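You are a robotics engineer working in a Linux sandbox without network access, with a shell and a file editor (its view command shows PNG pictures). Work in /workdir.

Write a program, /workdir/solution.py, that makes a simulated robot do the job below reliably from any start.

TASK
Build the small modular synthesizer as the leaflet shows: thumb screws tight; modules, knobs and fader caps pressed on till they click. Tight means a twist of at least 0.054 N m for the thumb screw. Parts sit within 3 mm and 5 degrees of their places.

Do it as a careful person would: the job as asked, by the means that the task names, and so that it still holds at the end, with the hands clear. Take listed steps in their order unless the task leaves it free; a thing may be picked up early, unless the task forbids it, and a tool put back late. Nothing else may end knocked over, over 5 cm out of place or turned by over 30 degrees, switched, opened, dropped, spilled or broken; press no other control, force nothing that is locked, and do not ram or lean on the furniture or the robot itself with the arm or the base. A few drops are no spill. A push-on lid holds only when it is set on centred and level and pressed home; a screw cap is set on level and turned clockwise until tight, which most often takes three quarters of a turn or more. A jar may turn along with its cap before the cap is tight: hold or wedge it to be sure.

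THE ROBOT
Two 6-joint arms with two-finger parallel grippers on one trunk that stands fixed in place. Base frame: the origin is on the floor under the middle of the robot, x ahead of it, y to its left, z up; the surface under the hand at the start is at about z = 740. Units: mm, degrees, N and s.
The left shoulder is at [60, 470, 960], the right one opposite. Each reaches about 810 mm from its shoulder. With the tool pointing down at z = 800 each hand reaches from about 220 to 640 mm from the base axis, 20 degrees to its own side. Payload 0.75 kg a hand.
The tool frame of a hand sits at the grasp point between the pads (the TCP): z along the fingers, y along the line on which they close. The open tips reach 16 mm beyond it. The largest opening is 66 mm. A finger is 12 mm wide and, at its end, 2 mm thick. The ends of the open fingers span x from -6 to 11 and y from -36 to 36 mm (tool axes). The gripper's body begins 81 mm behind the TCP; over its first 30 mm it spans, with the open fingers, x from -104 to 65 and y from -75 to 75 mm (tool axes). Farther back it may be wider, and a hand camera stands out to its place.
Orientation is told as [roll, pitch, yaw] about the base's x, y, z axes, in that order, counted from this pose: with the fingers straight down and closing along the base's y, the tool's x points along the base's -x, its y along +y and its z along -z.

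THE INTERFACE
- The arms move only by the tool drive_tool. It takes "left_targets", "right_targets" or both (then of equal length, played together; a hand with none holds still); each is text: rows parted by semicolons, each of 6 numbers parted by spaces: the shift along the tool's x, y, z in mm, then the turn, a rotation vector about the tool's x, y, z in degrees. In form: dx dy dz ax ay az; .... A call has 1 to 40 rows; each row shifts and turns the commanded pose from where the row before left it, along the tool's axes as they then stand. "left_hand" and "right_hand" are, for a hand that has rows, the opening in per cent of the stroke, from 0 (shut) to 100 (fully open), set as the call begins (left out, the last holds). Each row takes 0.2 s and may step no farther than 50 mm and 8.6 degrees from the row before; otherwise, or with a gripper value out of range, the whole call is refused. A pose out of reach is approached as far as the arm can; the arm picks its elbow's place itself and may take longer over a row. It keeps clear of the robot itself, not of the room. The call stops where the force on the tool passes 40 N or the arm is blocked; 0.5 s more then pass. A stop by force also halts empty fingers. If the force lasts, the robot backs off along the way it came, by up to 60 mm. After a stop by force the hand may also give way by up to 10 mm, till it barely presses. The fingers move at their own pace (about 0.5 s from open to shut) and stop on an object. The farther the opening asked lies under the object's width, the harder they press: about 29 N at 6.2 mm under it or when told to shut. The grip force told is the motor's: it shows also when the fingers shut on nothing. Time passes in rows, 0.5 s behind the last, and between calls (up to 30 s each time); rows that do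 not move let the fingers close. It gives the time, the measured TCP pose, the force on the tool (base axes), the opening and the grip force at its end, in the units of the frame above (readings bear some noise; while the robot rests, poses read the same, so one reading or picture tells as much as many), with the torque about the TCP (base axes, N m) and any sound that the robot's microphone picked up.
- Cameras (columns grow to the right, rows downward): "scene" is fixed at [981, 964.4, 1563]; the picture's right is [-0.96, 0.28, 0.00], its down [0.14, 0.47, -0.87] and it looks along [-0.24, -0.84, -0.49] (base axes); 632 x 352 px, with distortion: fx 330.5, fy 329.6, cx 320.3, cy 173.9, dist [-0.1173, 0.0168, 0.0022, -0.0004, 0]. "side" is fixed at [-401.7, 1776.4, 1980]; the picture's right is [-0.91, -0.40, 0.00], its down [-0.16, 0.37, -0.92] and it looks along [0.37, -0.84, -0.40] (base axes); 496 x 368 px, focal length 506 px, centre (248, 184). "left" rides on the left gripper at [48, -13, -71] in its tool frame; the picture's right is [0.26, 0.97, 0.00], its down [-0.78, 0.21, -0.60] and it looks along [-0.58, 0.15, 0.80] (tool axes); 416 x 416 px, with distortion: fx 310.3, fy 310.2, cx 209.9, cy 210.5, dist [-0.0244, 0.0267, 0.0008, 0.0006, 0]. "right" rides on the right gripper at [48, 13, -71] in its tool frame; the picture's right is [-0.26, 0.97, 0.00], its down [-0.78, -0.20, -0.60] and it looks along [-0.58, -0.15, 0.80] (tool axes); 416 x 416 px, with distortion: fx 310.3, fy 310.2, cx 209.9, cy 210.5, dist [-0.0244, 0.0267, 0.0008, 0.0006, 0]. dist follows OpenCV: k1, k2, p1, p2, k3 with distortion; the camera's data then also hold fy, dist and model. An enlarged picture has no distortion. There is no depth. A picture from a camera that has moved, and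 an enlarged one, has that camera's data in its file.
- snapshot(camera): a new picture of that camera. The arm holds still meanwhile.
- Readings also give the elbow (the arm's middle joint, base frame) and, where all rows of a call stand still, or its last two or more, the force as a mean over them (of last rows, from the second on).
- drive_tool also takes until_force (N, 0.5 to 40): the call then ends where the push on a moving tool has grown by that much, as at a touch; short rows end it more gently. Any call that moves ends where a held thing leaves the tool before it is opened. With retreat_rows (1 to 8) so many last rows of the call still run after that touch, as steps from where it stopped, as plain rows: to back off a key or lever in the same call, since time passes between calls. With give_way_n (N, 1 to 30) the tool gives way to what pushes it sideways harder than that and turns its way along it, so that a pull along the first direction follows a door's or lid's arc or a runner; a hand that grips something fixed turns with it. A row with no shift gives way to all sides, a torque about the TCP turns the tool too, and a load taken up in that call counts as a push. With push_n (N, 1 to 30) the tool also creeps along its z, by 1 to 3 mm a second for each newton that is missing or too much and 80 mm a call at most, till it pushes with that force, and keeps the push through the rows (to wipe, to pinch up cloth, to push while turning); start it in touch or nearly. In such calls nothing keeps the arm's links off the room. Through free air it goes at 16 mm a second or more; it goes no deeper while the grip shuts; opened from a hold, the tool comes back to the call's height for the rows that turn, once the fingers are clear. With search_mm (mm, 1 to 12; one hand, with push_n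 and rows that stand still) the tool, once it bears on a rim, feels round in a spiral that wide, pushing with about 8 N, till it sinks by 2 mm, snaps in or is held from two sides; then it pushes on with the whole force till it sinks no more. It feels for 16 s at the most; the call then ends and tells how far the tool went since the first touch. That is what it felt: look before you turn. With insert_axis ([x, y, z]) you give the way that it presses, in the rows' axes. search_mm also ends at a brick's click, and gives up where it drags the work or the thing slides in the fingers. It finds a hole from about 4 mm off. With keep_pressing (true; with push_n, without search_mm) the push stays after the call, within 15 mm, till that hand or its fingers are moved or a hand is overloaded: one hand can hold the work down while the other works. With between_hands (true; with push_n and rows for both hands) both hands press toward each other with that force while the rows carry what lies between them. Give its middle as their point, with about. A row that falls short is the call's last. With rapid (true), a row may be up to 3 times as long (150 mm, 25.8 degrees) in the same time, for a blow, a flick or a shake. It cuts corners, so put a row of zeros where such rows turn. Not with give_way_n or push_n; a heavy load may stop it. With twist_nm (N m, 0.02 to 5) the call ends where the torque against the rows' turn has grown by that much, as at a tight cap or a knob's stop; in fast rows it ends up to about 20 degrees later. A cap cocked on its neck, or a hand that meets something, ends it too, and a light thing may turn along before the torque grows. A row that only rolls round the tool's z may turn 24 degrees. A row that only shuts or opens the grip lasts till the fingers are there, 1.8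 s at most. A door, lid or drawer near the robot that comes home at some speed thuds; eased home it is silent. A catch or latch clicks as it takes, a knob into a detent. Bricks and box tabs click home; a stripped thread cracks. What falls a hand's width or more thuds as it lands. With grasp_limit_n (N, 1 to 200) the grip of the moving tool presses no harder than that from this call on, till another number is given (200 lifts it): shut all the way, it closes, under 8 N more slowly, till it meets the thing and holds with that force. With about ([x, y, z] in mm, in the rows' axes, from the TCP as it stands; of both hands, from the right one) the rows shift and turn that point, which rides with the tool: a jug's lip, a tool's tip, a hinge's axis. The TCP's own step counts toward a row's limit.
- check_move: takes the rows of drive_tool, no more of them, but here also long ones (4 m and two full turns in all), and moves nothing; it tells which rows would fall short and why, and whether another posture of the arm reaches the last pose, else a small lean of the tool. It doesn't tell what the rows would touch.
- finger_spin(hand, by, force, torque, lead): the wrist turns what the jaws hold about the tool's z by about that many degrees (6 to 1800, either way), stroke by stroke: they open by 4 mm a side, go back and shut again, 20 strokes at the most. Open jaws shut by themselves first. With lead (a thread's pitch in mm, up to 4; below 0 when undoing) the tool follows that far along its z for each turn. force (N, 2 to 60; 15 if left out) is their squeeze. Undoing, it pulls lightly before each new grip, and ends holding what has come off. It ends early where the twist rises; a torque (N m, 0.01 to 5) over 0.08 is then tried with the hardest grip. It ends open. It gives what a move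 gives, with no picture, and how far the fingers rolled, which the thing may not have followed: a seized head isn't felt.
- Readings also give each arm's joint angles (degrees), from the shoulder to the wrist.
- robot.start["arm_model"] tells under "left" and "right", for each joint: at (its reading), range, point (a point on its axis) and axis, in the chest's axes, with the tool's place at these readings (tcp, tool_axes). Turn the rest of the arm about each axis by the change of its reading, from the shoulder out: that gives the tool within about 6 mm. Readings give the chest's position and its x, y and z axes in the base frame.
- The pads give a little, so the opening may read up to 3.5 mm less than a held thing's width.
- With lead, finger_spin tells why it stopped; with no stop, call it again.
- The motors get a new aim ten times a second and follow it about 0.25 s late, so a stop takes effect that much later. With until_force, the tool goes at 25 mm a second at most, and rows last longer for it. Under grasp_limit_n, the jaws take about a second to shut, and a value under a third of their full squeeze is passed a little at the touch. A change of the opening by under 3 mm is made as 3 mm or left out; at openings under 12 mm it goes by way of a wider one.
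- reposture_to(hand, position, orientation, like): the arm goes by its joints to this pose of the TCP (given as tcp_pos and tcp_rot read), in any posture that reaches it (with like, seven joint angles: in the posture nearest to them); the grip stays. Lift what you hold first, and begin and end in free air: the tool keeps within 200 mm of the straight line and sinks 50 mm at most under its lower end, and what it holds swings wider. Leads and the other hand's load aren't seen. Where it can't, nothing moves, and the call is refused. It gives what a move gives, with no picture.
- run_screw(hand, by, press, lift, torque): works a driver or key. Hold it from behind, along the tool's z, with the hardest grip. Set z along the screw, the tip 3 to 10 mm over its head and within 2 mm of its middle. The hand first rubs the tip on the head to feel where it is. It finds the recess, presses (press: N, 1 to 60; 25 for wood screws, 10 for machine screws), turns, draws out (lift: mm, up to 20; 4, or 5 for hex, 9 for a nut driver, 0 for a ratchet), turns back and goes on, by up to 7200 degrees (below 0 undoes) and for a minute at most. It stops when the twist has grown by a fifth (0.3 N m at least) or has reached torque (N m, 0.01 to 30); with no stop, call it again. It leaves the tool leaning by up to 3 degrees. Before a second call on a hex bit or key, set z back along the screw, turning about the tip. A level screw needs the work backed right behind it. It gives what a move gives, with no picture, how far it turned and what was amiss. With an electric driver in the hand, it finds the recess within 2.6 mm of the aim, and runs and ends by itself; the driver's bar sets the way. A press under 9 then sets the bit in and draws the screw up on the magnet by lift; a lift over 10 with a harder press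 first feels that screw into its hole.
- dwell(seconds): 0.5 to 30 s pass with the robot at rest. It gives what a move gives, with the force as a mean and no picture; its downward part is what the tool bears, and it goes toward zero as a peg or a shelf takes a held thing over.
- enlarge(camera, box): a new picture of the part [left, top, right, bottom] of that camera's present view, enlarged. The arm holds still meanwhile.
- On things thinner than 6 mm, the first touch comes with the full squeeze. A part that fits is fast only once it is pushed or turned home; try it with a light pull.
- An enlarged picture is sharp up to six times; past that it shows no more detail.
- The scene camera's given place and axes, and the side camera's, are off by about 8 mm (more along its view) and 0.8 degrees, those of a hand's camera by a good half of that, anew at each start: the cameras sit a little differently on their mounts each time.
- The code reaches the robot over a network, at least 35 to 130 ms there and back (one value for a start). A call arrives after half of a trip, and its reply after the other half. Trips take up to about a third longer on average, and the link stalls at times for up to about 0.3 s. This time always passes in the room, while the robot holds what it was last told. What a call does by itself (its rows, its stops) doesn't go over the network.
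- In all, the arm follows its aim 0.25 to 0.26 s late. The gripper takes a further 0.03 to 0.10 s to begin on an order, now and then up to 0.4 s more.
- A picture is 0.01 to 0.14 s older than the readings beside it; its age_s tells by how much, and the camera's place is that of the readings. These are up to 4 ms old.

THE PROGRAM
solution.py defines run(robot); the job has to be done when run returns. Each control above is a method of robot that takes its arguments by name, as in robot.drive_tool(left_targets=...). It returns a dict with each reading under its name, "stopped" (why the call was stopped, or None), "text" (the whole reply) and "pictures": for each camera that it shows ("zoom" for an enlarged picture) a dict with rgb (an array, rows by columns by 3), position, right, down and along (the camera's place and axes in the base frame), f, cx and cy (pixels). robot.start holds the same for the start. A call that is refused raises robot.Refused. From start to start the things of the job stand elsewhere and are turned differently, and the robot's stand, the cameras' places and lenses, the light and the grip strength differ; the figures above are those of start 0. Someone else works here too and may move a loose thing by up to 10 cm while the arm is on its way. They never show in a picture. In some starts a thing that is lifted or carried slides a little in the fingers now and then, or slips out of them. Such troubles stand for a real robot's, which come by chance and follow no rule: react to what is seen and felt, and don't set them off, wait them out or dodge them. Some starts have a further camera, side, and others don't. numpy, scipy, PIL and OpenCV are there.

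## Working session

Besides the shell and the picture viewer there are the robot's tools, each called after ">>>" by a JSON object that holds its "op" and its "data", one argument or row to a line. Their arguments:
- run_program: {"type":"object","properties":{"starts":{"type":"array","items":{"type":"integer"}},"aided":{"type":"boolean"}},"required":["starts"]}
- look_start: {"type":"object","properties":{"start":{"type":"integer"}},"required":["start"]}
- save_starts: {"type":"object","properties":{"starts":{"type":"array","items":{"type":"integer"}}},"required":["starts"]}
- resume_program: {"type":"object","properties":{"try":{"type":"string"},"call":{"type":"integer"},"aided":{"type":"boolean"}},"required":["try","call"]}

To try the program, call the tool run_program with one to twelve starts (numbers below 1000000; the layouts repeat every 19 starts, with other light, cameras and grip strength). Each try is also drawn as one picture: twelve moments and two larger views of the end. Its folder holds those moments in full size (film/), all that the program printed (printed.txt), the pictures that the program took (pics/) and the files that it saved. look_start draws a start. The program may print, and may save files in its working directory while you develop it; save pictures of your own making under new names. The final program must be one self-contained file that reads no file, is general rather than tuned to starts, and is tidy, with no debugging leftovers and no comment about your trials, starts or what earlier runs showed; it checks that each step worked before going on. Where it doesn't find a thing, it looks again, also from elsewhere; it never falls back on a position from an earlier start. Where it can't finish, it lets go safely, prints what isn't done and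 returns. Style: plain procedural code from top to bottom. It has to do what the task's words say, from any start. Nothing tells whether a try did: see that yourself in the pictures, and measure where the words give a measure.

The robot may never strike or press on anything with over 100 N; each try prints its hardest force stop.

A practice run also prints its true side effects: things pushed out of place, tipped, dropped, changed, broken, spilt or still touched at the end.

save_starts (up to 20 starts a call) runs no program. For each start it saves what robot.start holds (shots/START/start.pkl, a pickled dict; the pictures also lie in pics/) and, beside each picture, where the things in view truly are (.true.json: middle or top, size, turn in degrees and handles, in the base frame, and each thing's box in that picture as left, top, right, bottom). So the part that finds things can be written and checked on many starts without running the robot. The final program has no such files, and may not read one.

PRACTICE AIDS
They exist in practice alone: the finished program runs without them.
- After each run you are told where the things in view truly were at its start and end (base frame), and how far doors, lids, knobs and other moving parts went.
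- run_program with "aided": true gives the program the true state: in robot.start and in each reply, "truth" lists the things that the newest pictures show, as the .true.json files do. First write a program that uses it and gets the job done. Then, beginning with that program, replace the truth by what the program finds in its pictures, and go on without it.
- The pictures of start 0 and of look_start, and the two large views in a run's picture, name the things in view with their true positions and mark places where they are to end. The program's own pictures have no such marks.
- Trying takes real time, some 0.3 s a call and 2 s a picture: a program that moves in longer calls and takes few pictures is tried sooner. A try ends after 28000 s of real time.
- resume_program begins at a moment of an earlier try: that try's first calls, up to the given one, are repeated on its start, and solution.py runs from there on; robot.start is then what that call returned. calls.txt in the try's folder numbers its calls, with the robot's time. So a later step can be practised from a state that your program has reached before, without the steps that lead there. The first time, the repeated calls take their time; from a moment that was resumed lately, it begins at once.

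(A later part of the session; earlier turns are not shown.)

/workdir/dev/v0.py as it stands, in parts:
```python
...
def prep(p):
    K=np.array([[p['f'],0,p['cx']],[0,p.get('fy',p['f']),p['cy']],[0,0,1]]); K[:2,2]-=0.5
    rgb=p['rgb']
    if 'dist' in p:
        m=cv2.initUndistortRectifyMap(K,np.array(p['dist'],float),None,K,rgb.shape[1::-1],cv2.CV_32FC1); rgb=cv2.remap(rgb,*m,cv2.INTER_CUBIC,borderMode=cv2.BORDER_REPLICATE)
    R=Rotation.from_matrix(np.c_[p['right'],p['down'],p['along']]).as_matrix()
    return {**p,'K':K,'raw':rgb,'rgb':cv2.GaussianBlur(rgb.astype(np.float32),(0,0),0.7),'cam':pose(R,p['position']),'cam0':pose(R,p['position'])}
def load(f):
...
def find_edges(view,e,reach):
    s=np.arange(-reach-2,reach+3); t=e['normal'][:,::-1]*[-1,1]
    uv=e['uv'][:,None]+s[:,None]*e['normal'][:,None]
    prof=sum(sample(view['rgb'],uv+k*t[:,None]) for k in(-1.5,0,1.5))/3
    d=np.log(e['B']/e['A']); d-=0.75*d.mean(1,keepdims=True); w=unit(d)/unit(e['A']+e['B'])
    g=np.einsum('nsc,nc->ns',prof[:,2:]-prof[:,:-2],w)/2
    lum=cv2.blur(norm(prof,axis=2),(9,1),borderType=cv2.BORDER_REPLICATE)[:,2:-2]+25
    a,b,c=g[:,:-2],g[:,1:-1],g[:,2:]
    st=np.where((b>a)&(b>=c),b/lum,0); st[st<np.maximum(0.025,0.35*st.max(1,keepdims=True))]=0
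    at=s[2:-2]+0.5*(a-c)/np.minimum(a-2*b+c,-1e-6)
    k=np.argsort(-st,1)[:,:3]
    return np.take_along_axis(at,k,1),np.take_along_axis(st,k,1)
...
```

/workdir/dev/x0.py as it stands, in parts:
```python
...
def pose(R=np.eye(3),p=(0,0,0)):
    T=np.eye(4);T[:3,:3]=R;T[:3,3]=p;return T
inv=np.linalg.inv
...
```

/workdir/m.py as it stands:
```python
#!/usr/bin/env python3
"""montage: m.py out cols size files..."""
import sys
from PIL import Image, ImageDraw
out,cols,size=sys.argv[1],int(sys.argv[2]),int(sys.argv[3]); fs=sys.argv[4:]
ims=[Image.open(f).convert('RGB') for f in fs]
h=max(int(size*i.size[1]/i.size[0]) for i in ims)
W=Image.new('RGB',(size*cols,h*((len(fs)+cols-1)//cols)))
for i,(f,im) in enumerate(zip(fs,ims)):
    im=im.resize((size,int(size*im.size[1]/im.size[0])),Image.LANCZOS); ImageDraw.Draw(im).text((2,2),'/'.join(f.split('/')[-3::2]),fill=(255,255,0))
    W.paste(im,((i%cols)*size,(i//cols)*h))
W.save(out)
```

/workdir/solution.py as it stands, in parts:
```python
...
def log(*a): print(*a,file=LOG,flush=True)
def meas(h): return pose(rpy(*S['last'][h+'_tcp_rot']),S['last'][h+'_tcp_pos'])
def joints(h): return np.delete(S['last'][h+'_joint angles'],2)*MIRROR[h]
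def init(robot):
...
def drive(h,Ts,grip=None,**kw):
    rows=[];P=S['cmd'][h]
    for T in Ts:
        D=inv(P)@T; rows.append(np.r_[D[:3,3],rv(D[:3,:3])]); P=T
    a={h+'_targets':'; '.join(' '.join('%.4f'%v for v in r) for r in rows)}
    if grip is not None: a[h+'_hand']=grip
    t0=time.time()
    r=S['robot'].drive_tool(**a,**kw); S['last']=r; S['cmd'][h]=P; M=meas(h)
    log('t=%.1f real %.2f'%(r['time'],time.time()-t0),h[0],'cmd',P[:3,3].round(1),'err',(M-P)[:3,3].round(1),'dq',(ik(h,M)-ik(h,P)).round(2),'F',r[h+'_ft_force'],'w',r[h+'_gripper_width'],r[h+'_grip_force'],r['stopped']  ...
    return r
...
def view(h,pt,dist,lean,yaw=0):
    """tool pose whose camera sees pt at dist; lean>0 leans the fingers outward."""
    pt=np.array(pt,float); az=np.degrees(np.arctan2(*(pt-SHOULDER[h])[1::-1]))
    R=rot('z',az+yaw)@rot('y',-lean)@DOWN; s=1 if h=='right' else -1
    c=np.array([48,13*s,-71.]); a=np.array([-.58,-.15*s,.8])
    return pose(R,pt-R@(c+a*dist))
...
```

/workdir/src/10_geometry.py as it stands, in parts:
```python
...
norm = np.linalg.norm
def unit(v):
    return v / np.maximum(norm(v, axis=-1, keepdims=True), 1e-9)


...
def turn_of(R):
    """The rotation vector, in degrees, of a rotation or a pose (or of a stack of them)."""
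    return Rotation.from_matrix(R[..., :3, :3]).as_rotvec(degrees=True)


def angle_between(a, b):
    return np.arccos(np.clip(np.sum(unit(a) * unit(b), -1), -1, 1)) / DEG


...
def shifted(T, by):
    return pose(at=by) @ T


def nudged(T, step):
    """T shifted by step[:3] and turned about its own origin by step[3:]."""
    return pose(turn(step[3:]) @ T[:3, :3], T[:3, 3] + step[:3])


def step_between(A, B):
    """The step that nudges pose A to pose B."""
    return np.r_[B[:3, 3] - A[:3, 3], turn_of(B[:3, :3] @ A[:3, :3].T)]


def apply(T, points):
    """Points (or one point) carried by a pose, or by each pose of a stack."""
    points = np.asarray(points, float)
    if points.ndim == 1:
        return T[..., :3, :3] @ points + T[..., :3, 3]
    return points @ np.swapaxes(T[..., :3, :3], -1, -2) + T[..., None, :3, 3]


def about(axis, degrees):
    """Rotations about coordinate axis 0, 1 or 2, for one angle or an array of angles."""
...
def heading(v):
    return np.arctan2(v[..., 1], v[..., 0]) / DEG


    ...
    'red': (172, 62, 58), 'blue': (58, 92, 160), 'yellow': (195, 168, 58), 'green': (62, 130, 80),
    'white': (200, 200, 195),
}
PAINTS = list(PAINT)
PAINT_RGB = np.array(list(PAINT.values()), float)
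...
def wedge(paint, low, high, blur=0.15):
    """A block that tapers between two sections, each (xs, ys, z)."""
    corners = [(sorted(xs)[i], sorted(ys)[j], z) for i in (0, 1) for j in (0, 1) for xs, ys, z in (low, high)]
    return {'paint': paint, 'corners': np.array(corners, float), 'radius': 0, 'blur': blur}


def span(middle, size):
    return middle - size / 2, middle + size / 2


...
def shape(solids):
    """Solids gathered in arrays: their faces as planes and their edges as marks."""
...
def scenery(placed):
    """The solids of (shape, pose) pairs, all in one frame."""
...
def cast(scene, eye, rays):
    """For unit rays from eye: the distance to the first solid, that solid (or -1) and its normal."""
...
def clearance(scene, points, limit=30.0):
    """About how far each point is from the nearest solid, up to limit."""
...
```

View /workdir/v/a.png

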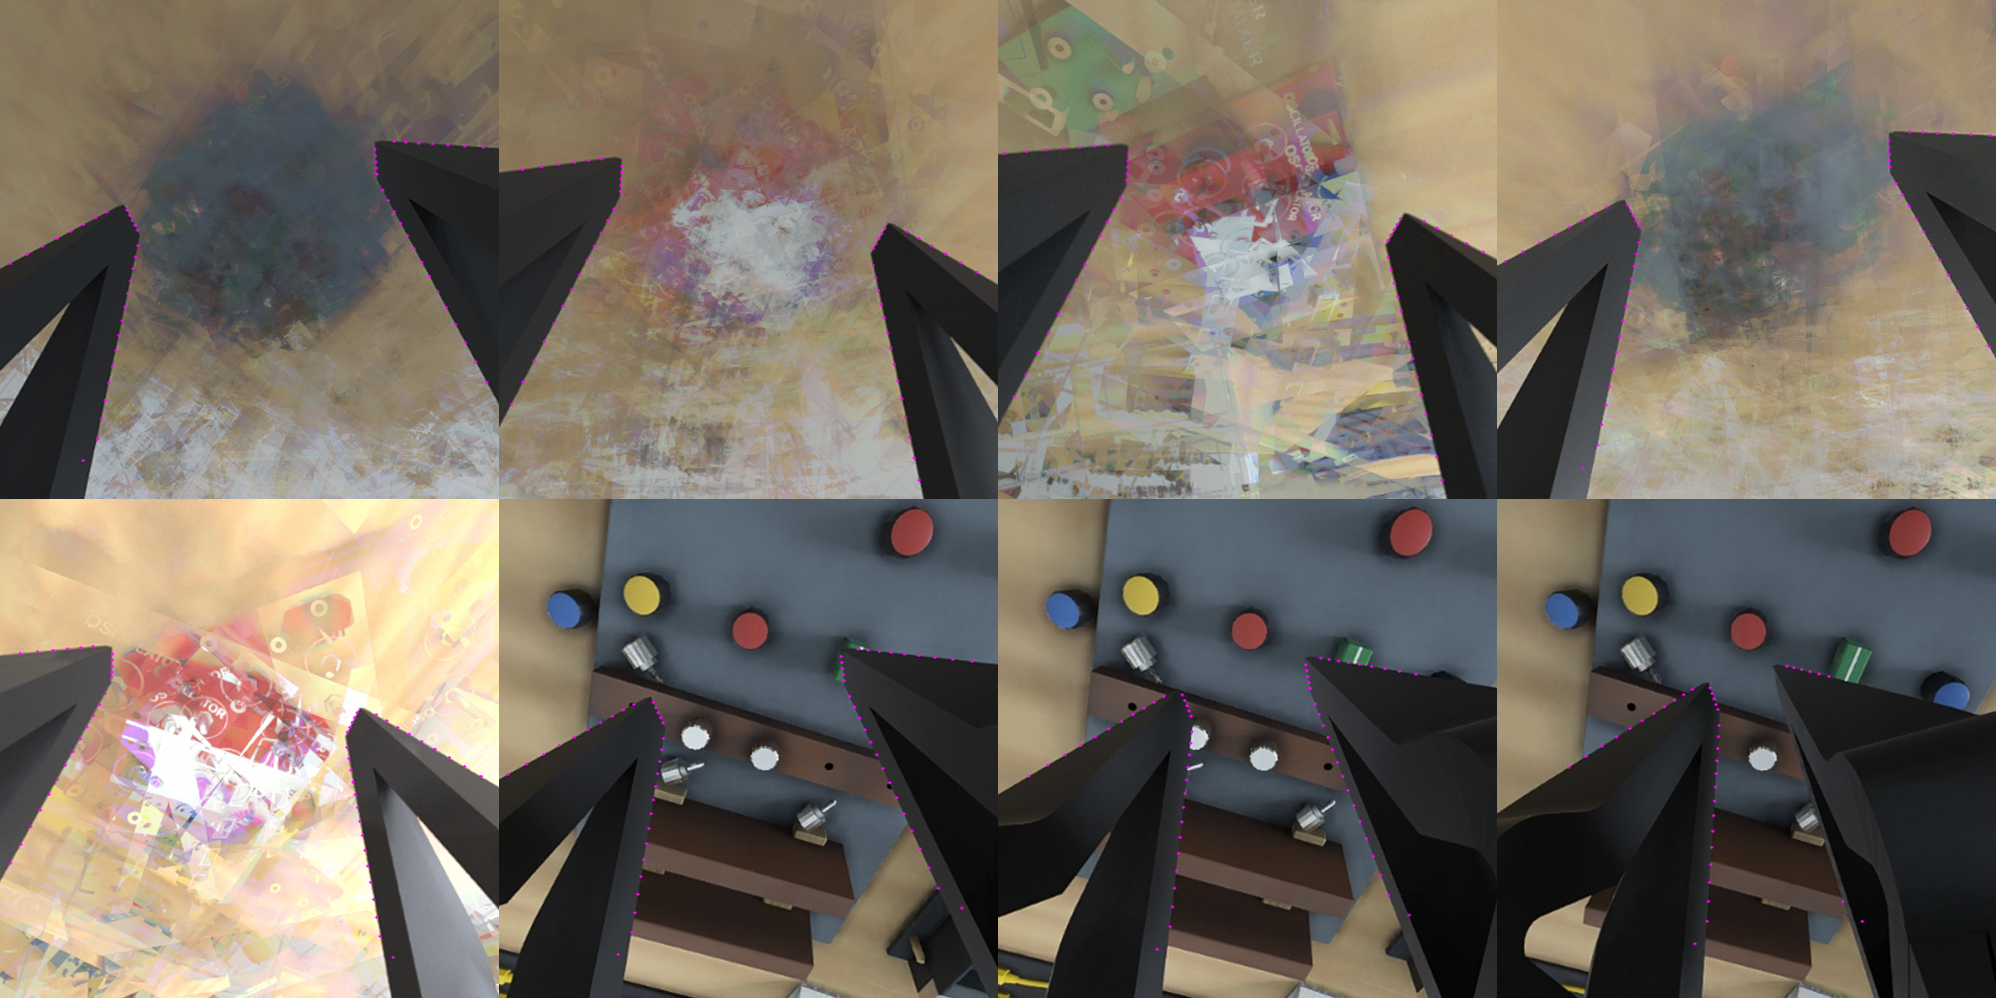

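```bash
cd /workdir && cat > src/00_head.py <<'E'
"""Builds the small modular synthesizer: cheeks, modules, thumb screws, knobs and fader caps.

Every thing is modelled by a few solids. Their edges are fitted to the pictures of the hand cameras,
which tells where the things are and how far the arms' readings are off. Grasps are planned on that model.
"""
import itertools
from types import SimpleNamespace as Record

import cv2
import numpy as np
from scipy.spatial.distance import cdist
from scipy.spatial.transform import Rotation

E
cat > src/20_parts.py <<'E'
# ---------------------------------------------------------------- the things

TABLE_TOP = 740.0
RAIL_TOP, PANEL, SHAFT_TOP, SCREW_Y = 44.0, 2.4, 15.0, -57.0
MODULES = {  # width, place along the case, places of the shafts; in the leaflet's order
    'red': (60, -98, (20, -14)), 'blue': (46, -44, (20, -14)), 'yellow': (50, 5, (20,)),
    'green': (46, 54, (22, -14)), 'white': (50, 103, (4,)),
}
RACK_HOLES = [(-5, y, 21) for y in (-72, -36, 0, 36, 72)]
SIGNS = (-1, 1)


def spot(paint, x, y, radius, z, blur=0.15):
    return rod(paint, x, y, radius, (z, z + 0.02), blur)


def case_solids():
    solids = [box('black', (-149, 149), (-70, 70), (0, 8), 0.5), box('pcb', (-125, 125), (-7, 43), (8, 22), 0.4)]
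    for s in SIGNS:
        solids += [box('rail', (-132.3, 132.3), (50 * s, 70 * s), (RAIL_TOP - 0.02, RAIL_TOP)),
                   box('mirror', (-132.3, 132.3), (50 * s, 70 * s), (32, RAIL_TOP - 0.02), None),
                   box('black', (-132.3, 132.3), (50 * s, 70 * s), (8, 32), None),
                   box('black', (128 * s, 132.3 * s), (-50, 50), (8, RAIL_TOP - 0.1), None)]
        solids += [rod('beech', 141 * s, 45 * t, 2.9, (8, 24.6), 0.4) for t in SIGNS]
    for _, x, _ in MODULES.values():
        solids += [spot('hole', x, SCREW_Y, 1.8, RAIL_TOP), box('white', span(x, 31.2), span(20.1, 17.2), (22, 30.2), 0.25),
                   box('mirror', span(x, 24), span(20.1, 10), (30.2, 30.22), 0.25)]
    return solids


def board_solids():
    solids = [box('board', (-144.7, 144.7), (-99.7, 99.7), (0, 9), 0.4), box('walnut', (-17, 7), (-95, 95), (9, 21))]
    solids += [spot('hole', x, y, 2, z) for x, y, z in RACK_HOLES]
    return solids + [box('beech', (x + 9 * s, x + 15 * s), (35 * t, 55 * t), (9, 18.8), 0.4)
                     for x in (58, 118) for s in SIGNS for t in SIGNS]


def holder_solids():
    return [box('holder', (-164.5, 164.5), (-69.6, 69.6), (0, 7.5), 0.7)] + [
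        box('holder', (-164.5, 164.5), (52 * s, 66 * s), (7.5, 33.6), 0.5) for s in SIGNS]


def module_solids(colour):
    width, _, shafts = MODULES[colour]
    solids = [box(colour, span(0, width + 0.3), (-64, 64), (-PANEL, 0)), spot('hole', 0, SCREW_Y, 2.4, 0, 0.4),
              box('black', (-13.4, 13.4), (47.8, 58.2), (0, 17.4), 0.5),
              box('black', span(0, width - 8), (-46, 46), (-14, -PANEL), None),
              box('black', (-11.5, 11.5), (15.5, 24.5), (-24, -14), None)]
    for s in SIGNS:
        solids += [spot('rail', 13 * s, -38, 4, 2.3, 0.25), spot('hole', 13 * s, -38, 1.45, 2.32, 0.25)]
    return solids + [rod('steel', 0, y, 2.4, (2, SHAFT_TOP), 0.8) for y in shafts]


def knob_solids(colour):
    return [rod('black', 0, 0, 8.7, (-8, 7.4), 0.4), rod(colour, 0, 0, 7.9, (7.6, 8.05)), spot('hole', 0, 0, 3, -8.02, None)]


def finger_solids(s):
    return [wedge('finger', ((-20.5, 18.6), (5.25 * s, 25.2 * s), -36), ((-1.8, 8.2), (0.1 * s, 2.2 * s), 16.3), 0.1),
            wedge('finger', ((-30, 27), (8 * s, 42 * s), -81), ((-20.5, 18.6), (5.25 * s, 25.2 * s), -36), None),
            box('finger', (0, 27), (7 * s, 40 * s), (-81, -43), None)]


SHAPES = {
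    'table': shape([box('table', (-1000, 2000), (-1500, 1500), (-40, 0), None)]),
    'case': shape(case_solids()), 'board': shape(board_solids()), 'holder': shape(holder_solids()),
    'cheek': shape([box('walnut', (-7.85, 7.85), (-69.6, 69.6), (-22.9, 22.8), 0.35)]
                   + [spot('hole', 0, 45 * s, 3.3, -22.92, 0.4) for s in SIGNS]),
    'screw': shape([rod('steel', 0, 0, 6.8, (-5.5, 5), 0.35), rod('steel', 0, 0, 4, (-8.5, -5.5), 0.35),
                    rod('steel', 0, 0, 1.6, (-18, -8.5), 0.35), spot('rail', 0, 0, 6.2, 5.48, 0.4)]),
    'cap': shape([box('green', (-6, 6), (-9, 9), (-8, 7.8), 0.35), box('white', (-0.8, 0.8), (-8, 8), (7.8, 8), 0.2),
                  box('hole', (-3, 3), (-3, 3), (-8.02, -8), 0.3)]),
    **{colour + ' module': shape(module_solids(colour)) for colour in MODULES},
    **{colour + ' knob': shape(knob_solids(colour)) for colour in MODULES if colour != 'green'},
    **{f'finger {s}': shape(finger_solids(s)) for s in SIGNS},
}

E
cat > src/30_frames.py <<'E'
# ---------------------------------------------------------------- what is known, and how well
# Each thing and each link of an arm is a frame: a pose in its parent's axes with six unknowns.
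# world.doubt is the covariance of all these unknowns.

world = Record(robot=None, frames=[], things=[], arms=[], doubt=None)


def new_frame(name, parent, T, doubt, **more):
    count = 6 * len(world.frames)
    frame = Record(name=name, slot=slice(count, count + 6), parent=parent, pose=T, offsets=None, **more)
    world.frames.append(frame)
    world.doubt = np.pad(world.doubt, (0, 6))
    loosen(frame, doubt)
    return frame


def new_thing(kind):
    thing = new_frame(kind, None, pose(), 0, family=kind.split()[-1], shape=SHAPES[kind], known=False, support=None)
    world.things.append(thing)
    return thing


def loosen(frame, doubt):
    world.doubt[frame.slot, frame.slot] += np.diag(np.ones(6) * np.square(doubt))


def placed(frame):
    """The frame's pose in the base frame."""
    return pose() if frame is None else placed(frame.parent) @ frame.pose


def put(thing, T, doubt, parent=None):
    """Takes the thing to be at T (base frame) and to move with parent from now on."""
    thing.parent, thing.pose, thing.known = parent, inv(placed(parent)) @ T, True
    world.doubt[thing.slot] = world.doubt[:, thing.slot] = 0
    loosen(thing, doubt)


def rides_on(frame, carrier):
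    return frame is not None and (frame is carrier or rides_on(frame.parent, carrier))


def known_things(but=()):
    return [thing for thing in world.things if thing.known and not any(rides_on(thing, other) for other in but)]


def scene_of(things):
    return scenery([(thing.shape, placed(thing)) for thing in things])


def twists(frame):
    """How the frame moves with each unknown: the shift at the base's origin and the turn in radians."""
    out = np.zeros((6, len(world.doubt)))
    while frame is not None:
        above = placed(frame.parent)
        R = above[:3, :3]
        if frame.offsets is None:
            out[:, frame.slot] = np.block([[R, np.cross(apply(above, frame.pose[:3, 3]), R.T).T * DEG], [0 * R, R * DEG]])
        else:
            _, points, axes = linkage(frame.angles + frame.offsets)
            out[:, frame.slot] = np.c_[np.cross(apply(above, points), axes @ R.T), axes @ R.T].T * DEG
        frame = frame.parent
    return out


def belief():
    return [(frame.parent, frame.pose, frame.offsets) for frame in world.frames], world.doubt.copy()


def restore(saved, step=None):
    """Goes back to a saved belief, and from there by a step in all unknowns."""
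    world.doubt = saved[1].copy()
    for frame, state in zip(world.frames, saved[0]):
        frame.parent, frame.pose, frame.offsets = state
        if step is not None and frame.offsets is None:
            frame.pose = nudged(frame.pose, step[frame.slot])
        elif step is not None:
            frame.offsets = frame.offsets + step[frame.slot]
            frame.pose = linkage(frame.angles + frame.offsets)[0]


# ---------------------------------------------------------------- the arms' linkage

UPPER_ARM, FOREARM, HAND = np.array([59.55, 0, 300]), 300.0, 199.7
FLANGE = np.array([[0, 0, 1.0], [0, 1, 0], [-1, 0, 0]])
POINTING_DOWN = np.diag([-1.0, 1, -1])


def linkage(q):
    """The tool's pose seen from the shoulder, and a point and the direction of each joint's axis."""
    q = np.moveaxis(np.asarray(q, float), -1, 0)
    waist = about(2, q[0])
    elbow = waist @ about(1, q[1]) @ UPPER_ARM
    forearm = waist @ about(1, q[1] + q[2] - 90) @ about(0, q[3])
    wrist = elbow + FOREARM * forearm[..., 0]
    hand = forearm @ about(1, q[4]) @ about(0, q[5])
    return (pose(hand @ FLANGE, wrist + HAND * hand[..., 0]),
            np.array([0 * elbow, 0 * elbow, elbow, wrist, wrist, wrist]),
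            np.array([waist[..., 2], waist[..., 1], waist[..., 1], forearm[..., 0], forearm[..., 1], hand[..., 0]]))


def jacobian(q, point=(0, 0, 0)):
    """The shift of a point of the tool and the tool's turn for one degree of each joint."""
    T, points, axes = linkage(q)
    return np.c_[np.cross(axes, apply(T, point) - points) * DEG, axes].T


def joint_angles(T):
    """The inverse of linkage; the elbow's angle is nan where T is out of reach."""
    wrist = T[..., :3, 3] - HAND * T[..., :3, 2]
    far, upper, crank = norm(wrist, axis=-1), norm(UPPER_ARM), heading(UPPER_ARM[::-2])
    at_shoulder, at_elbow = (np.arccos(np.clip(c, -1, 1)) / DEG for c in (
        (upper ** 2 + far ** 2 - FOREARM ** 2) / (2 * upper * far), (far ** 2 - upper ** 2 - FOREARM ** 2) / (2 * upper * FOREARM)))
    q = [heading(wrist), angle_between(wrist, Z) - at_shoulder - crank, at_elbow + crank]
    M = np.swapaxes(about(2, q[0]) @ about(1, q[1] + q[2] - 90), -1, -2) @ T[..., :3, :3] @ FLANGE.T
    return np.stack([q[0], q[1], np.where(at_elbow > 0, q[2], np.nan), np.arctan2(M[..., 1, 0], -M[..., 2, 0]) / DEG,
                     np.arccos(np.clip(M[..., 0, 0], -1, 1)) / DEG, np.arctan2(M[..., 0, 1], M[..., 0, 2]) / DEG], -1)


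def angles_for(arm, T):
    """What the joints read when the tool truly is at T."""
    return joint_angles(inv(arm.base.pose) @ T) - arm.links.offsets


def tool_at(arm, q):
    return arm.base.pose @ linkage(q + arm.links.offsets)[0]


E
python3 m.py v/a.png 4 400 runs/004_start{1,3,6,7}/pics/004_left.png runs/004_start{3,5,6,7}/pics/006_left.png
```

```text
(no output)
```

View /workdir/v/a.png

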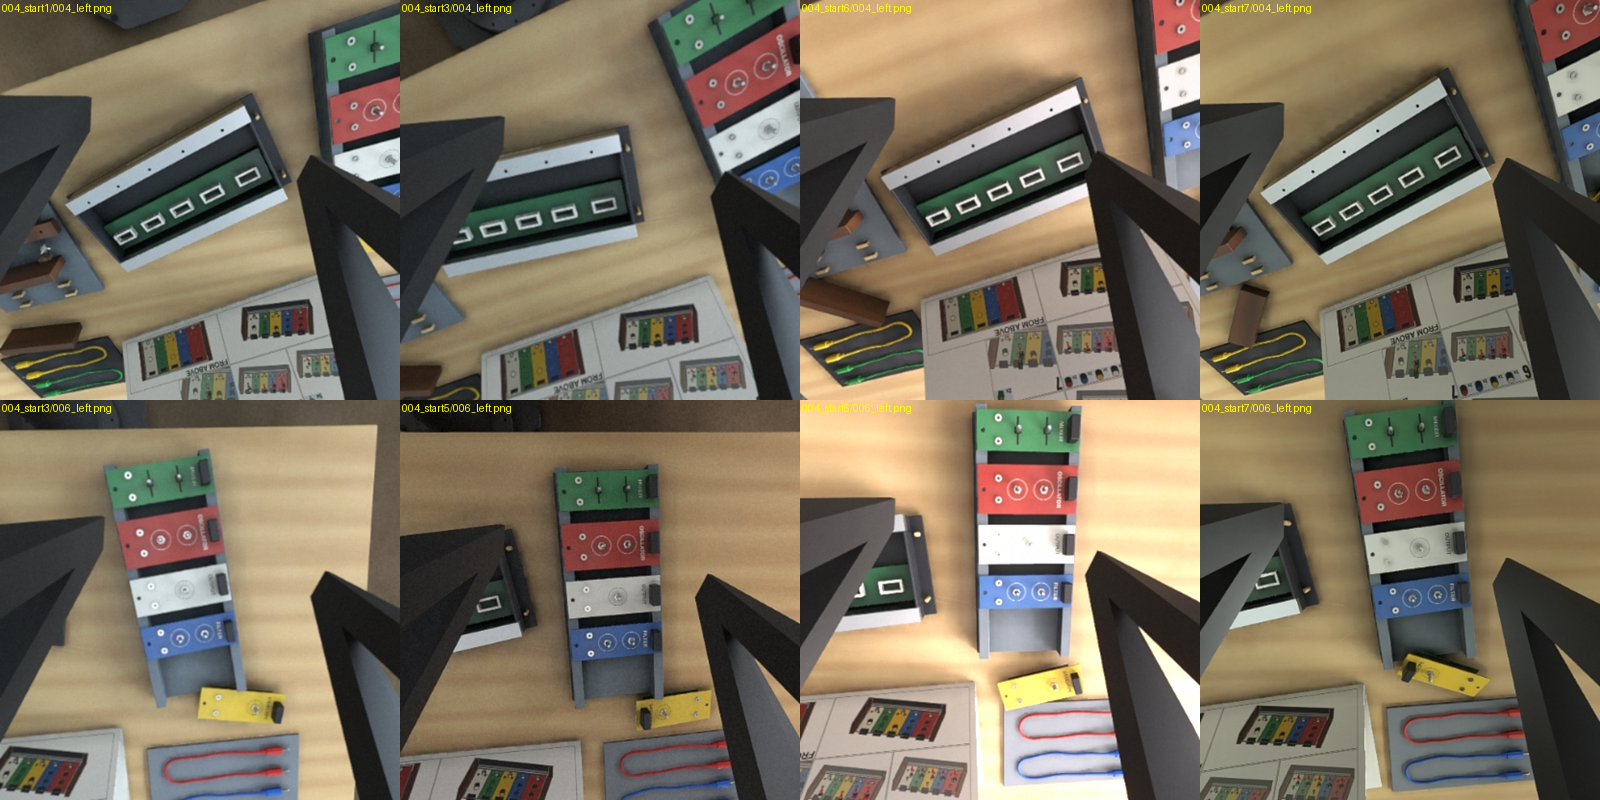

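```bash
cd /workdir && sed -i "s/'white': (200, 200, 195),/'white': (200, 200, 195), 'mirror': (85, 80, 70), 'paper': (165, 163, 158),/" src/10_geometry.py && cat > src/40_vision.py <<'E'
# ---------------------------------------------------------------- fitting the model to a picture

def view_of(arm, picture):
    """A picture without distortion, with what is needed to relate it to the model."""
    K = np.array([[picture['f'], 0, picture['cx'] - 0.5], [0, picture.get('fy', picture['f']), picture['cy'] - 0.5], [0, 0, 1]])
    rgb = np.ascontiguousarray(picture['rgb'])
    size = rgb.shape[1::-1]
    if 'dist' in picture:
        maps = cv2.initUndistortRectifyMap(K, np.array(picture['dist'], float), None, K, size, cv2.CV_32FC1)
        rgb = cv2.remap(rgb, *maps, cv2.INTER_CUBIC, borderMode=cv2.BORDER_REPLICATE)
    return Record(arm=arm, focal=np.diag(K)[:2], middle=K[:2, 2], size=np.array(size), camera=placed(arm.camera),
                  rgb=cv2.GaussianBlur(rgb.astype(np.float32), (0, 0), 0.7))


def project(view, points):
    local = (points - view.camera[:3, 3]) @ view.camera[:3, :3]
    return local[..., :2] / np.maximum(local[..., 2:], 1e-3) * view.focal + view.middle


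def rays_of(view, pixels):
    return unit((pixels - view.middle) / view.focal @ view.camera[:3, :2].T + view.camera[:3, 2])


def in_picture(view, pixels, border=3):
    return np.all((pixels > border) & (pixels < view.size - 1 - border), -1)


def colours_at(image, pixels):
    """The image's values at a two-dimensional array of pixels."""
    return cv2.remap(image, pixels.astype(np.float32), None, cv2.INTER_LINEAR, borderMode=cv2.BORDER_REPLICATE)


def shaded(paint, facing):
    light = np.where(paint == PAINTS.index('finger'), 0.8, 0.58 + 0.42 * np.clip(facing[:, 2], -0.3, 1))
    return PAINT_RGB[paint] * light[:, None]


def visible_edges(view, things, fitted):
    """The marks of the fitted things that should show in the view, with the colours on their two sides."""
    scene, eye, rows = scene_of(things), view.camera[:3, 3], []
    for owner, thing in enumerate(things):
        T, marks = placed(thing), thing.shape['marks'][:None if thing in fitted else 0]
        rows.append(np.c_[apply(T, marks[:, :3]), marks[:, 3:6] @ T[:3, :3].T, marks[:, 6:], np.full(len(marks), owner)])
    rows = np.concatenate(rows)
    across = np.cross(rows[:, 3:6], unit(rows[:, :3] - eye))
    rows[:, :3] += unit(across) * rows[:, 6:7]
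    rows = rows[(norm(across, axis=1) > 0.2) & in_picture(view, project(view, rows[:, :3]))]
    point, direction, solid, owner = rows[:, :3], rows[:, 3:6], rows[:, 7].astype(int), rows[:, 9].astype(int)
    across, pixel = unit(np.cross(direction, point - eye)), project(view, point)
    depth, first, facing = cast(scene, eye, unit(np.r_[point - 0.1 * across, point + 0.1 * across] - eye))
    colours = shaded(scene['paint'][first], facing).reshape(2, -1, 3)
    first, depth = first.reshape(2, -1), depth.reshape(2, -1)
    own = (scene['owner'][first] == owner) & (scene['index'][first] == solid)
    shows = (own.any(0) & (first.min(0) >= 0) & (depth.min(0) > norm(point - eye, axis=1) - 1.5)
             & (norm(np.log(colours[1] / colours[0]), axis=1) > 0.3))
    normal = unit(project(view, point + 0.1 * direction) - pixel)[:, ::-1] * [-1, 1]
    scale = 10 * np.sum((project(view, point + 0.1 * across) - pixel) * normal, 1)
    edges = dict(point=point, across=across, pixel=pixel, normal=normal * np.sign(scale)[:, None], scale=abs(scale),
                 behind=colours[0], beyond=colours[1], owner=owner, solid=solid, blur=rows[:, 8])
    return Record(**{name: values[shows] for name, values in edges.items()})


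def find_edges(view, edges, reach):
    """For each mark, the offsets and strengths of up to three like edges within its reach, in pixels."""
    steps = np.arange(-int(reach.max()) - 2, int(reach.max()) + 3)
    pixels = edges.pixel[:, None] + steps[:, None] * edges.normal[:, None]
    along = edges.normal[:, None, ::-1] * [-1.5, 1.5]
    profile = sum(colours_at(view.rgb, pixels + k * along) for k in (-1, 0, 1)) / 3
    change = np.log(edges.beyond / edges.behind)
    change = unit(change - 0.75 * change.mean(1, keepdims=True)) / unit(edges.behind + edges.beyond)
    slope = np.einsum('nsc,nc->ns', profile[:, 2:] - profile[:, :-2], change) / 2
    light = cv2.blur(norm(profile, axis=2), (9, 1), borderType=cv2.BORDER_REPLICATE)[:, 2:-2] + 25
    before, here, after = slope[:, :-2], slope[:, 1:-1], slope[:, 2:]
    strength = np.where((here > before) & (here >= after) & (abs(steps[2:-2]) <= reach[:, None]), here / light, 0)
    strength[strength < np.maximum(0.03, 0.35 * strength.max(1, keepdims=True))] = 0
    offset = steps[2:-2] + 0.5 * (before - after) / np.minimum(before - 2 * here + after, -1e-6) * (strength > 0)
    best = np.argsort(-strength, 1)[:, :3]
    return np.take_along_axis(offset, best, 1), np.take_along_axis(strength, best, 1)


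def fit(view, fitted, widest=40):
    """Updates all unknowns from the edges of the fitted things, and notes how many of each one's were found."""
    saved, things = belief(), known_things()
    values, vectors = np.linalg.eigh(world.doubt)
    root = vectors[:, values > 1e-7] * np.sqrt(values[values > 1e-7])
    guess, edges = np.zeros(root.shape[1]), None
    for thing in fitted:
        thing.support = None
    for share in (3, 1.3, 0.5, 0):
        view.camera = placed(view.arm.camera)
        edges = visible_edges(view, things, fitted)
        if len(edges.owner) < 6:
            return restore(saved)
        motion = np.c_[edges.across, np.cross(edges.point, edges.across)] * edges.scale[:, None]
        effect, camera = np.zeros((len(motion), len(guess))), twists(view.arm.camera)
        for owner in np.unique(edges.owner):
            effect[edges.owner == owner] = motion[edges.owner == owner] @ ((twists(things[owner]) - camera) @ root)
        noise = np.hypot(0.4, edges.blur * edges.scale)
        reach = np.clip(np.minimum(share * norm(effect, axis=1), share * widest / 3), 1.5 + 3 * noise, None)
        offset, strength = find_edges(view, edges, reach)
        offset += (effect @ guess)[:, None]
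        _, solid, marks = np.unique(100 * edges.owner + edges.solid, return_inverse=True, return_counts=True)
        for narrowing in 0.6 * 0.65 ** np.arange(7):
            width = np.hypot(2 * noise, narrowing * reach)
            misses = offset - (effect @ guess)[:, None]
            best = np.arange(len(width)), np.argmax(np.sqrt(strength) / (1 + (misses / width[:, None]) ** 2) ** 2, 1)
            weight = (strength[best] > 0) * (2 / width / (1 + (misses[best] / width) ** 2)) ** 2 / (1 + marks[solid] / 20)
            information = np.eye(len(guess)) + (effect.T * weight) @ effect
            guess = np.linalg.solve(information, effect.T @ (weight * offset[best]))
        restore(saved, root @ guess)
    world.doubt, view.camera = root @ np.linalg.solve(information, root.T), placed(view.arm.camera)
    found = (strength[best] > 0) & (abs(misses[best]) < 0.3 + 2 * noise)
    plainness = np.minimum(norm(np.log(edges.beyond / edges.behind), axis=1), 1)
    for owner in np.unique(edges.owner):
        if plainness[edges.owner == owner].sum() > 10:
            things[owner].support = np.average(found, weights=plainness * (edges.owner == owner))
    view.edges, view.found = edges, found  # dev
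    return None


def poorly_seen(things, limit=0.5):
    return [thing for thing in things if thing.support is not None and thing.support < limit]


def observe(view, widest=40):
    """Fits all known things. One that doesn't match may have been nudged; if not, it is left out."""
    saved, things = belief(), known_things()
    fit(view, things, widest)
    doubted, missing = poorly_seen(things), []
    for _ in range(2 if doubted else 0):
        restore(saved)
        for thing in doubted:
            if thing not in missing and thing.family != 'finger':
                loosen(thing, (3, 3, 0.3, 0.5, 0.5, 3))
        fit(view, [thing for thing in things if thing not in missing], widest)
        missing = poorly_seen(doubted, 0.6)
        if not missing:
            break


E
cat > src/50_motion.py <<'E'
# ---------------------------------------------------------------- driving the arms
# arm.aim holds the joint angles of the commanded pose. Friction lets a joint trail its aim: by
# TRAIL[1] when it moves the positive way and by TRAIL[0] the other way.

TRAIL = np.array([[-0.15, -1.3, -0.4, -0.15, -0.25, -0.15], [0.15, 0.55, 0.2, 0.15, 0.15, 0.15]])
STIFFNESS = np.array([2.0, 3.9, 3.9, 1.0, 2.7, 0.5])  # N m for each degree
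STROKE = 66.0
PINCH = np.array([3.2, 0, 12.0])  # where the fingers hold a thing, in the tool's axes


def read_pose(reply, side):
    roll, pitch, yaw = reply[side + '_tcp_rot']
    return pose(about(2, yaw) @ about(1, pitch) @ about(0, roll) @ POINTING_DOWN, reply[side + '_tcp_pos'])


def new_arm(side, start):
    out = 1 if side == 'left' else -1
    arm = Record(name=side, out=out, shoulder=pose(at=(60, 470 * out, 960)), signs=np.array([-out, 1, 1, -out, 1, -out]),
                 holds=None, aim=None)
    picture = start['pictures'][side]
    axes = Rotation.from_matrix(np.c_[picture['right'], picture['down'], picture['along']]).as_matrix()
    arm.base = new_frame('base', None, arm.shoulder, (5, 4, 3, 0.3, 0.3, 0))
    arm.links = new_frame('links', arm.base, pose(), (0.7, 0.7, 0.7, 2, 2, 3), angles=np.zeros(6))
    arm.links.offsets = np.zeros(6)
    arm.tool = new_frame('tool', arm.links, pose(), 0)
    arm.camera = new_frame('camera', arm.tool, inv(read_pose(start, side)) @ pose(axes, picture['position']), (3, 3, 5, 0.5, 0.5, 0.5))
    arm.fingers = [new_thing(f'finger {s}') for s in SIGNS]
    for finger in arm.fingers:
        put(finger, pose(), 0, arm.tool)
    world.arms.append(arm)
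    return arm


def take_readings(reply):
    """Sets both arms' links and fingers from a reply. The error of the last posture fades as an arm moves."""
    for arm in world.arms:
        q = np.delete(reply[arm.name + '_joint angles'], 2) * arm.signs
        effect = jacobian(q) / np.repeat([4, 1.2], 3)[:, None]
        miss = step_between(arm.shoulder @ linkage(q)[0], read_pose(reply, arm.name)) / np.repeat([4, 1.2], 3)
        q = q + np.linalg.solve(effect.T @ effect + np.eye(6), effect.T @ miss)
        kept = np.exp(-norm(q - arm.links.angles) / 25)
        arm.tool.pose = nudged(pose(), kept * step_between(pose(), arm.tool.pose))
        world.doubt[arm.tool.slot] *= kept
        world.doubt[:, arm.tool.slot] *= kept
        loosen(arm.tool, np.sqrt(1 - kept ** 2) * np.repeat([0.4, 0.12], 3))
        arm.links.angles, arm.links.pose = q, linkage(q + arm.links.offsets)[0]
        arm.width = reply[arm.name + '_gripper_width']
        arm.force = np.array(reply.get(arm.name + '_mean force', reply[arm.name + '_ft_force']))
        for s, finger in zip(SIGNS, arm.fingers):
            finger.pose = pose(at=(0, s * arm.width / 2, 0))
        if arm.aim is None:
            arm.aim = q


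def begin(robot):
    world.robot, world.frames, world.things, world.arms, world.doubt = robot, [], [], [], np.zeros((0, 0))
    world.table = new_thing('table')
    put(world.table, pose(at=TABLE_TOP * Z), 0)
    world.left, world.right = new_arm('left', robot.start), new_arm('right', robot.start)
    take_readings(robot.start)


def drive(arm, aims, opening=None, **options):
    """Commands a row for each set of joint angles, and the opening in mm."""
    path = linkage(np.array([arm.aim, *aims]))[0]
    steps = inv(path[:-1]) @ path[1:]
    rows = [' '.join(f'{value:.3f}' for value in row) for row in np.c_[steps[:, :3, 3], turn_of(steps)]]
    if opening is not None:
        options[arm.name + '_hand'] = float(np.clip(100 * opening / STROKE, 0, 100))
    for first in range(0, len(rows), 40):
        reply = world.robot.drive_tool(**{arm.name + '_targets': '; '.join(rows[first:first + 40])}, **options)
        take_readings(reply)
        log_reply(arm, reply, aims[-1], len(rows))  # dev
        if reply['stopped']:
            break
    arm.aim = arm.links.angles if reply['stopped'] else np.array(aims[-1])
    return reply


def relax(arm):
    """In free air no joint is farther from its aim than friction allows: a greater gap is a drift of the aim."""
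    arm.aim = arm.links.angles + np.clip(arm.aim - arm.links.angles, *TRAIL)


def spaced(corners, stride=42):
    """Joint angles along the lines between corners, close enough together to be rows."""
    rows = []
    for a, b in zip(corners, corners[1:]):
        path = linkage(np.linspace(a, b, 13))[0]
        steps = inv(path[:-1]) @ path[1:]
        count = 12 * max(norm(steps[:, :3, 3], axis=1).max() / stride, norm(turn_of(steps), axis=1).max() / min(8.2, stride / 3))
        rows.extend(np.linspace(a, b, int(count) + 2)[1:])
    return rows


def follow(arm, corners, opening=None, stride=42):
    """Moves through sets of joint angles, aiming past each by as much as the joints will trail."""
    ways = np.diff([arm.links.angles, *corners], axis=0)
    aims = corners + TRAIL.mean(0) + np.ptp(TRAIL, axis=0) / 2 * np.clip(ways / 0.2, -1, 1)
    reply = drive(arm, spaced([arm.aim, *aims], stride), opening)
    relax(arm)
    return reply


E
cat > dev/devlib.py <<'E'
# ---------------------------------------------------------------- dev only
import pickle, time, os
np.set_printoptions(precision=2, suppress=True, linewidth=220)
LOG = open(os.environ.get('DEVLOG', 'log.txt'), 'w')
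DEV = Record(n=0, t=0, calls=0, truth=[], reply=None, save=True)
def log(*a): print('%6.1f' % DEV.t, *a, file=LOG, flush=True)
def log_reply(arm, r, aim, rows):
    DEV.t = r['time']; DEV.reply = r
    extra = [l for l in r['text'].split('\n') if not l.startswith(('left_', 'right_', 'time', 'chest', 'head', 'left joints', 'right joints'))]
    log('   .', arm.name[0], rows, apply(placed(arm.tool), PINCH).round(1), 'lag', (aim - arm.links.angles), 'F', arm.force.round(0), 'w', arm.width, r[arm.name + '_grip_force'], *extra)
def draw(view, text=''):
    im = cv2.resize(np.clip(view.rgb, 0, 255).astype(np.uint8), (624, 624), interpolation=cv2.INTER_CUBIC)[..., ::-1].copy(); z = 624 / view.size[0]
    if hasattr(view, 'edges'):
        for u, f in zip(project(view, view.edges.point) * 0 + view.edges.pixel, view.found):
            cv2.circle(im, tuple(np.round(((u + .5) * z - .5) * 16).astype(int)), 14, (0, 255, 0) if f else (255, 0, 255), -1, cv2.LINE_AA, 4)
    cv2.putText(im, text, (4, 616), 0, .6, (0, 255, 255), 1, cv2.LINE_AA)
    return im
def where(t):
    T = placed(t); return '%s %s yaw %.1f tilt %.1f' % (t.name, T[:3, 3].round(1), heading(T[:3, 0]), angle_between(T[:3, 2], Z))
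class Recorder:
    def __init__(s, robot):
        s.robot, s.start, s.Refused, s.f = robot, robot.start, robot.Refused, open('calls.pkl', 'wb'); pickle.dump(robot.start, s.f)
    def __getattr__(s, name):
        def call(**kw):
            r = getattr(s.robot, name)(**kw); DEV.calls += 1
            pics = {k: {**p, 'rgb': cv2.imencode('.png', p['rgb'])[1]} for k, p in (r.get('pictures') or {}).items()}
            pickle.dump((name, kw, {**r, 'pictures': pics}), s.f); s.f.flush()
            if r.get('truth'): DEV.truth = r['truth']
            return r
        return call


E
cat > build.py <<'E'
#!/usr/bin/env python3
"""build.py [experiment.py | final]: writes solution.py"""
import glob,sys
src=''.join(open(f).read() for f in sorted(glob.glob('/workdir/src/*.py')))
if sys.argv[1:]==['final']: src=''.join(l for l in src.splitlines(True) if not l.rstrip().endswith('# dev')).rstrip()+'\n'
else: src+=open('/workdir/dev/devlib.py').read()+''.join(open(f).read() for f in sys.argv[1:])
open('/workdir/solution.py','w').write(src); compile(src,'solution.py','exec'); print(len(src.splitlines()),'lines')
E
df -h /workdir | tail -1; du -sh runs
```

```text
/dev/vda        252G  1.9G   80G   3% /
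419M	runs
```

```bash
cd /workdir && cat > src/55_paths.py <<'E'
# ---------------------------------------------------------------- free postures and paths

SAFE_HEIGHT = TABLE_TOP + 130


def skin(solids, spacing):
    """Points on the faces of blocks, each given by its corners."""
    points = []
    for corners in solids:
        grid = corners.reshape(2, 2, 2, 3)
        counts = [int(norm(np.diff(grid, axis=k), axis=-1).max() / spacing) + 2 for k in range(3)]
        a, b, c = (np.linspace((1, 0), (0, 1), count) for count in counts)
        outer = np.pad(np.zeros(np.subtract(counts, 2), bool), 1, constant_values=True)
        points.append(np.einsum('ai,bj,ck,ijkx->abcx', a, b, c, grid)[outer])
    return np.concatenate(points)


FINGER_SKIN = np.r_[skin(SHAPES['finger 1']['corners'][:2], 20),
                    skin([wedge('finger', ((-9, 12.2), (2.1, 11), -4), ((-1.8, 8.2), (0.1, 2.2), 16.3))['corners']], 7.5)]
HAND_SKIN = np.r_[skin([box('finger', *sides)['corners'] for sides in (
    ((-27, 27), (-75, 75), (-130, -81)), ((-104, -27), (-23, 23), (-135, -81)), ((40, 66), (-2, 28), (-100, -66)))], 19),
    skin([box('finger', (-35, 35), (-35, 35), (-235, -150))['corners']], 45)]


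def hand_points(arm, opening):
    finger = FINGER_SKIN + opening / 2 * Y
    return np.r_[finger, finger * [1, -1, 1], HAND_SKIN * [1, -arm.out, 1]]


def obstacles(arm, but=()):
    """All that the arm could run into, the other hand too."""
    other = other_arm(arm)
    hand = shape([box('finger', (-27, 27), (-75, 75), (-130, -81), None), box('finger', (-104, 66), (-28, 28), (-135, -70), None),
                  box('finger', (-35, 35), (-35, 35), (-235, -130), None)])
    return scenery([(thing.shape, placed(thing)) for thing in known_things([arm.tool, *but])] + [(hand, placed(other.tool))])


def other_arm(arm):
    return world.left if arm is world.right else world.right


def room(arm, scene, T, opening):
    """The hand's least clearance at each pose, less a margin that grows from the fingertips backward."""
    points = hand_points(arm, opening)
    return np.min(clearance(scene, apply(T, points)) - np.clip(0.06 * (16 - points[:, 2]), 0, 6), -1)


def strain(q):
    """How awkward postures are: 0 in the middle of the joints' ranges, infinite beyond what is usable."""
    usable = np.array([[-110, -60, 24, -125, 13, -168], [110, 67, 165, 125, 116, 168]])
    easy = np.array([[-90, -30, 45, -60, 28, -140], [90, 55, 150, 60, 98, 140]])
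    beyond = np.maximum(np.maximum((easy[0] - q) / (easy[0] - usable[0]), (q - easy[1]) / (usable[1] - easy[1])), 0)
    return np.where(np.all(beyond <= 1, -1), np.sum(beyond ** 2, -1), np.inf)


def way_is_clear(arm, scene, corners, opening):
    """Whether the hand and its load keep off everything, more so the farther they are from the path's ends."""
    path = tool_at(arm, np.array(spaced(corners, 20)))
    gaps = room(arm, scene, path, opening)
    if arm.holds:
        gaps = np.minimum(gaps, clearance(scene, apply(path @ arm.holds.pose, skin(arm.holds.shape['corners'], 15))).min(1))
    from_ends = cdist(path[:, :3, 3], tool_at(arm, np.array([corners[0], corners[-1]]))[:, :3, 3]).min(1)
    return np.all(gaps > np.minimum(0.2 * from_ends - 2, 18))


def raised(arm, q, height):
    """The posture with the tool lifted to a height, and drawn toward the shoulder if need be."""
    T = tool_at(arm, q)
    inward = unit((arm.shoulder - T)[:3, 3] * [1, 1, 0])
    options = angles_for(arm, shifted(T, max(height - T[2, 3], 0) * Z + np.arange(0, 120, 10)[:, None] * inward))
    return next((option for option in options if option[2] > 20), q - [0, 12, 0, 0, 0, 0])


def travel(arm, T, opening=None):
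    """Brings the tool near T, over the top of whatever is in between."""
    start, goal, scene = arm.links.angles, angles_for(arm, T), obstacles(arm)
    corners = [start, goal]
    for height in SAFE_HEIGHT + np.array([-30, 10, 60, 120]):
        if way_is_clear(arm, scene, corners, max(arm.width, opening or 0)):
            break
        corners = [start, raised(arm, start, height), raised(arm, goal, height), goal]
    corners = [b for a, b in zip(corners, corners[1:]) if norm(b - a) > 0.01] or [goal]
    return follow(arm, corners, opening)


def glide(arm, T, opening=None, stride=12):
    """Moves the tool to about T in a straight line, as far as it reaches."""
    start = placed(arm.tool)
    step = step_between(start, T)
    shares = np.linspace(0, 1, int(norm(step) / 40) + 2)[1:]
    corners = angles_for(arm, np.array([nudged(start, share * step) for share in shares]))
    return follow(arm, [q for q in corners if q[2] > 15] or [arm.links.angles], opening, stride)


def park(arm):
    travel(arm, pose(POINTING_DOWN, (330, 420 * arm.out, TABLE_TOP + 230)), STROKE)


def aim_camera(arm, point, distance, direction=Z):
    """Moves the camera to see a point from about that direction, in the part of the picture above the fingers."""
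    turns = np.array(list(itertools.product(range(0, 360, 30), (1, 14, 27, 40, 53), range(0, 360, 20))))
    R = about(2, turns[:, 0]) @ about(1, turns[:, 1]) @ about(2, turns[:, 2])
    eyes = point + distance * R[:, :, 2]
    tools = pose(R @ about(0, 170), eyes) @ inv(arm.camera.pose)
    q, scene = angles_for(arm, tools), obstacles(arm)
    cost = strain(q) + (angle_between(R[:, :, 2], direction) / 22) ** 2 + np.nan_to_num(norm(q - arm.links.angles, axis=1)) / 130
    for k in np.argsort(cost)[:np.isfinite(cost).sum()]:
        if room(arm, scene, tools[k], STROKE) > 20:
            travel(arm, tools[k], None if arm.holds else STROKE)
            return True
    return False


def picture(arm, point=None, size=0):
    """A view from the arm's camera; with a point, enlarged so that it shows size mm around it."""
    if point is not None:
        whole = view_of(arm, world.robot.start['pictures'][arm.name])
        half = np.clip(whole.focal[0] * size / 2 / norm(point - whole.camera[:3, 3]), whole.size[0] / 12, whole.size.min() / 2)
        middle = np.clip(project(whole, point), half, whole.size - half)
        frame = [int(value) for value in np.r_[middle - half, middle + half]]
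        return view_of(arm, world.robot.enlarge(camera=arm.name, box=frame)['pictures']['zoom'])
    return view_of(arm, world.robot.snapshot(camera=arm.name)['pictures'][arm.name])


E
cat > dev/e1.py <<'E'
def run(robot):
    begin(Recorder(robot))
    for arm,pts in((world.right,[(330,-400),(560,-400),(560,-180),(330,-180),(450,0)]),(world.left,[(450,30),(330,220),(330,420),(580,450),(580,250)])):
        park(other_arm(arm))
        for x,y in pts:
            t=time.time(); log(aim_camera(arm,np.array([x,y,750.]),340),arm.links.angles,time.time()-t); v=picture(arm); DEV.n+=1; cv2.imwrite('v%03d.jpg'%DEV.n,draw(v))
    world.robot.snapshot(camera='scene')
E
python3 build.py dev/e1.py
```

```text
819 lines
```

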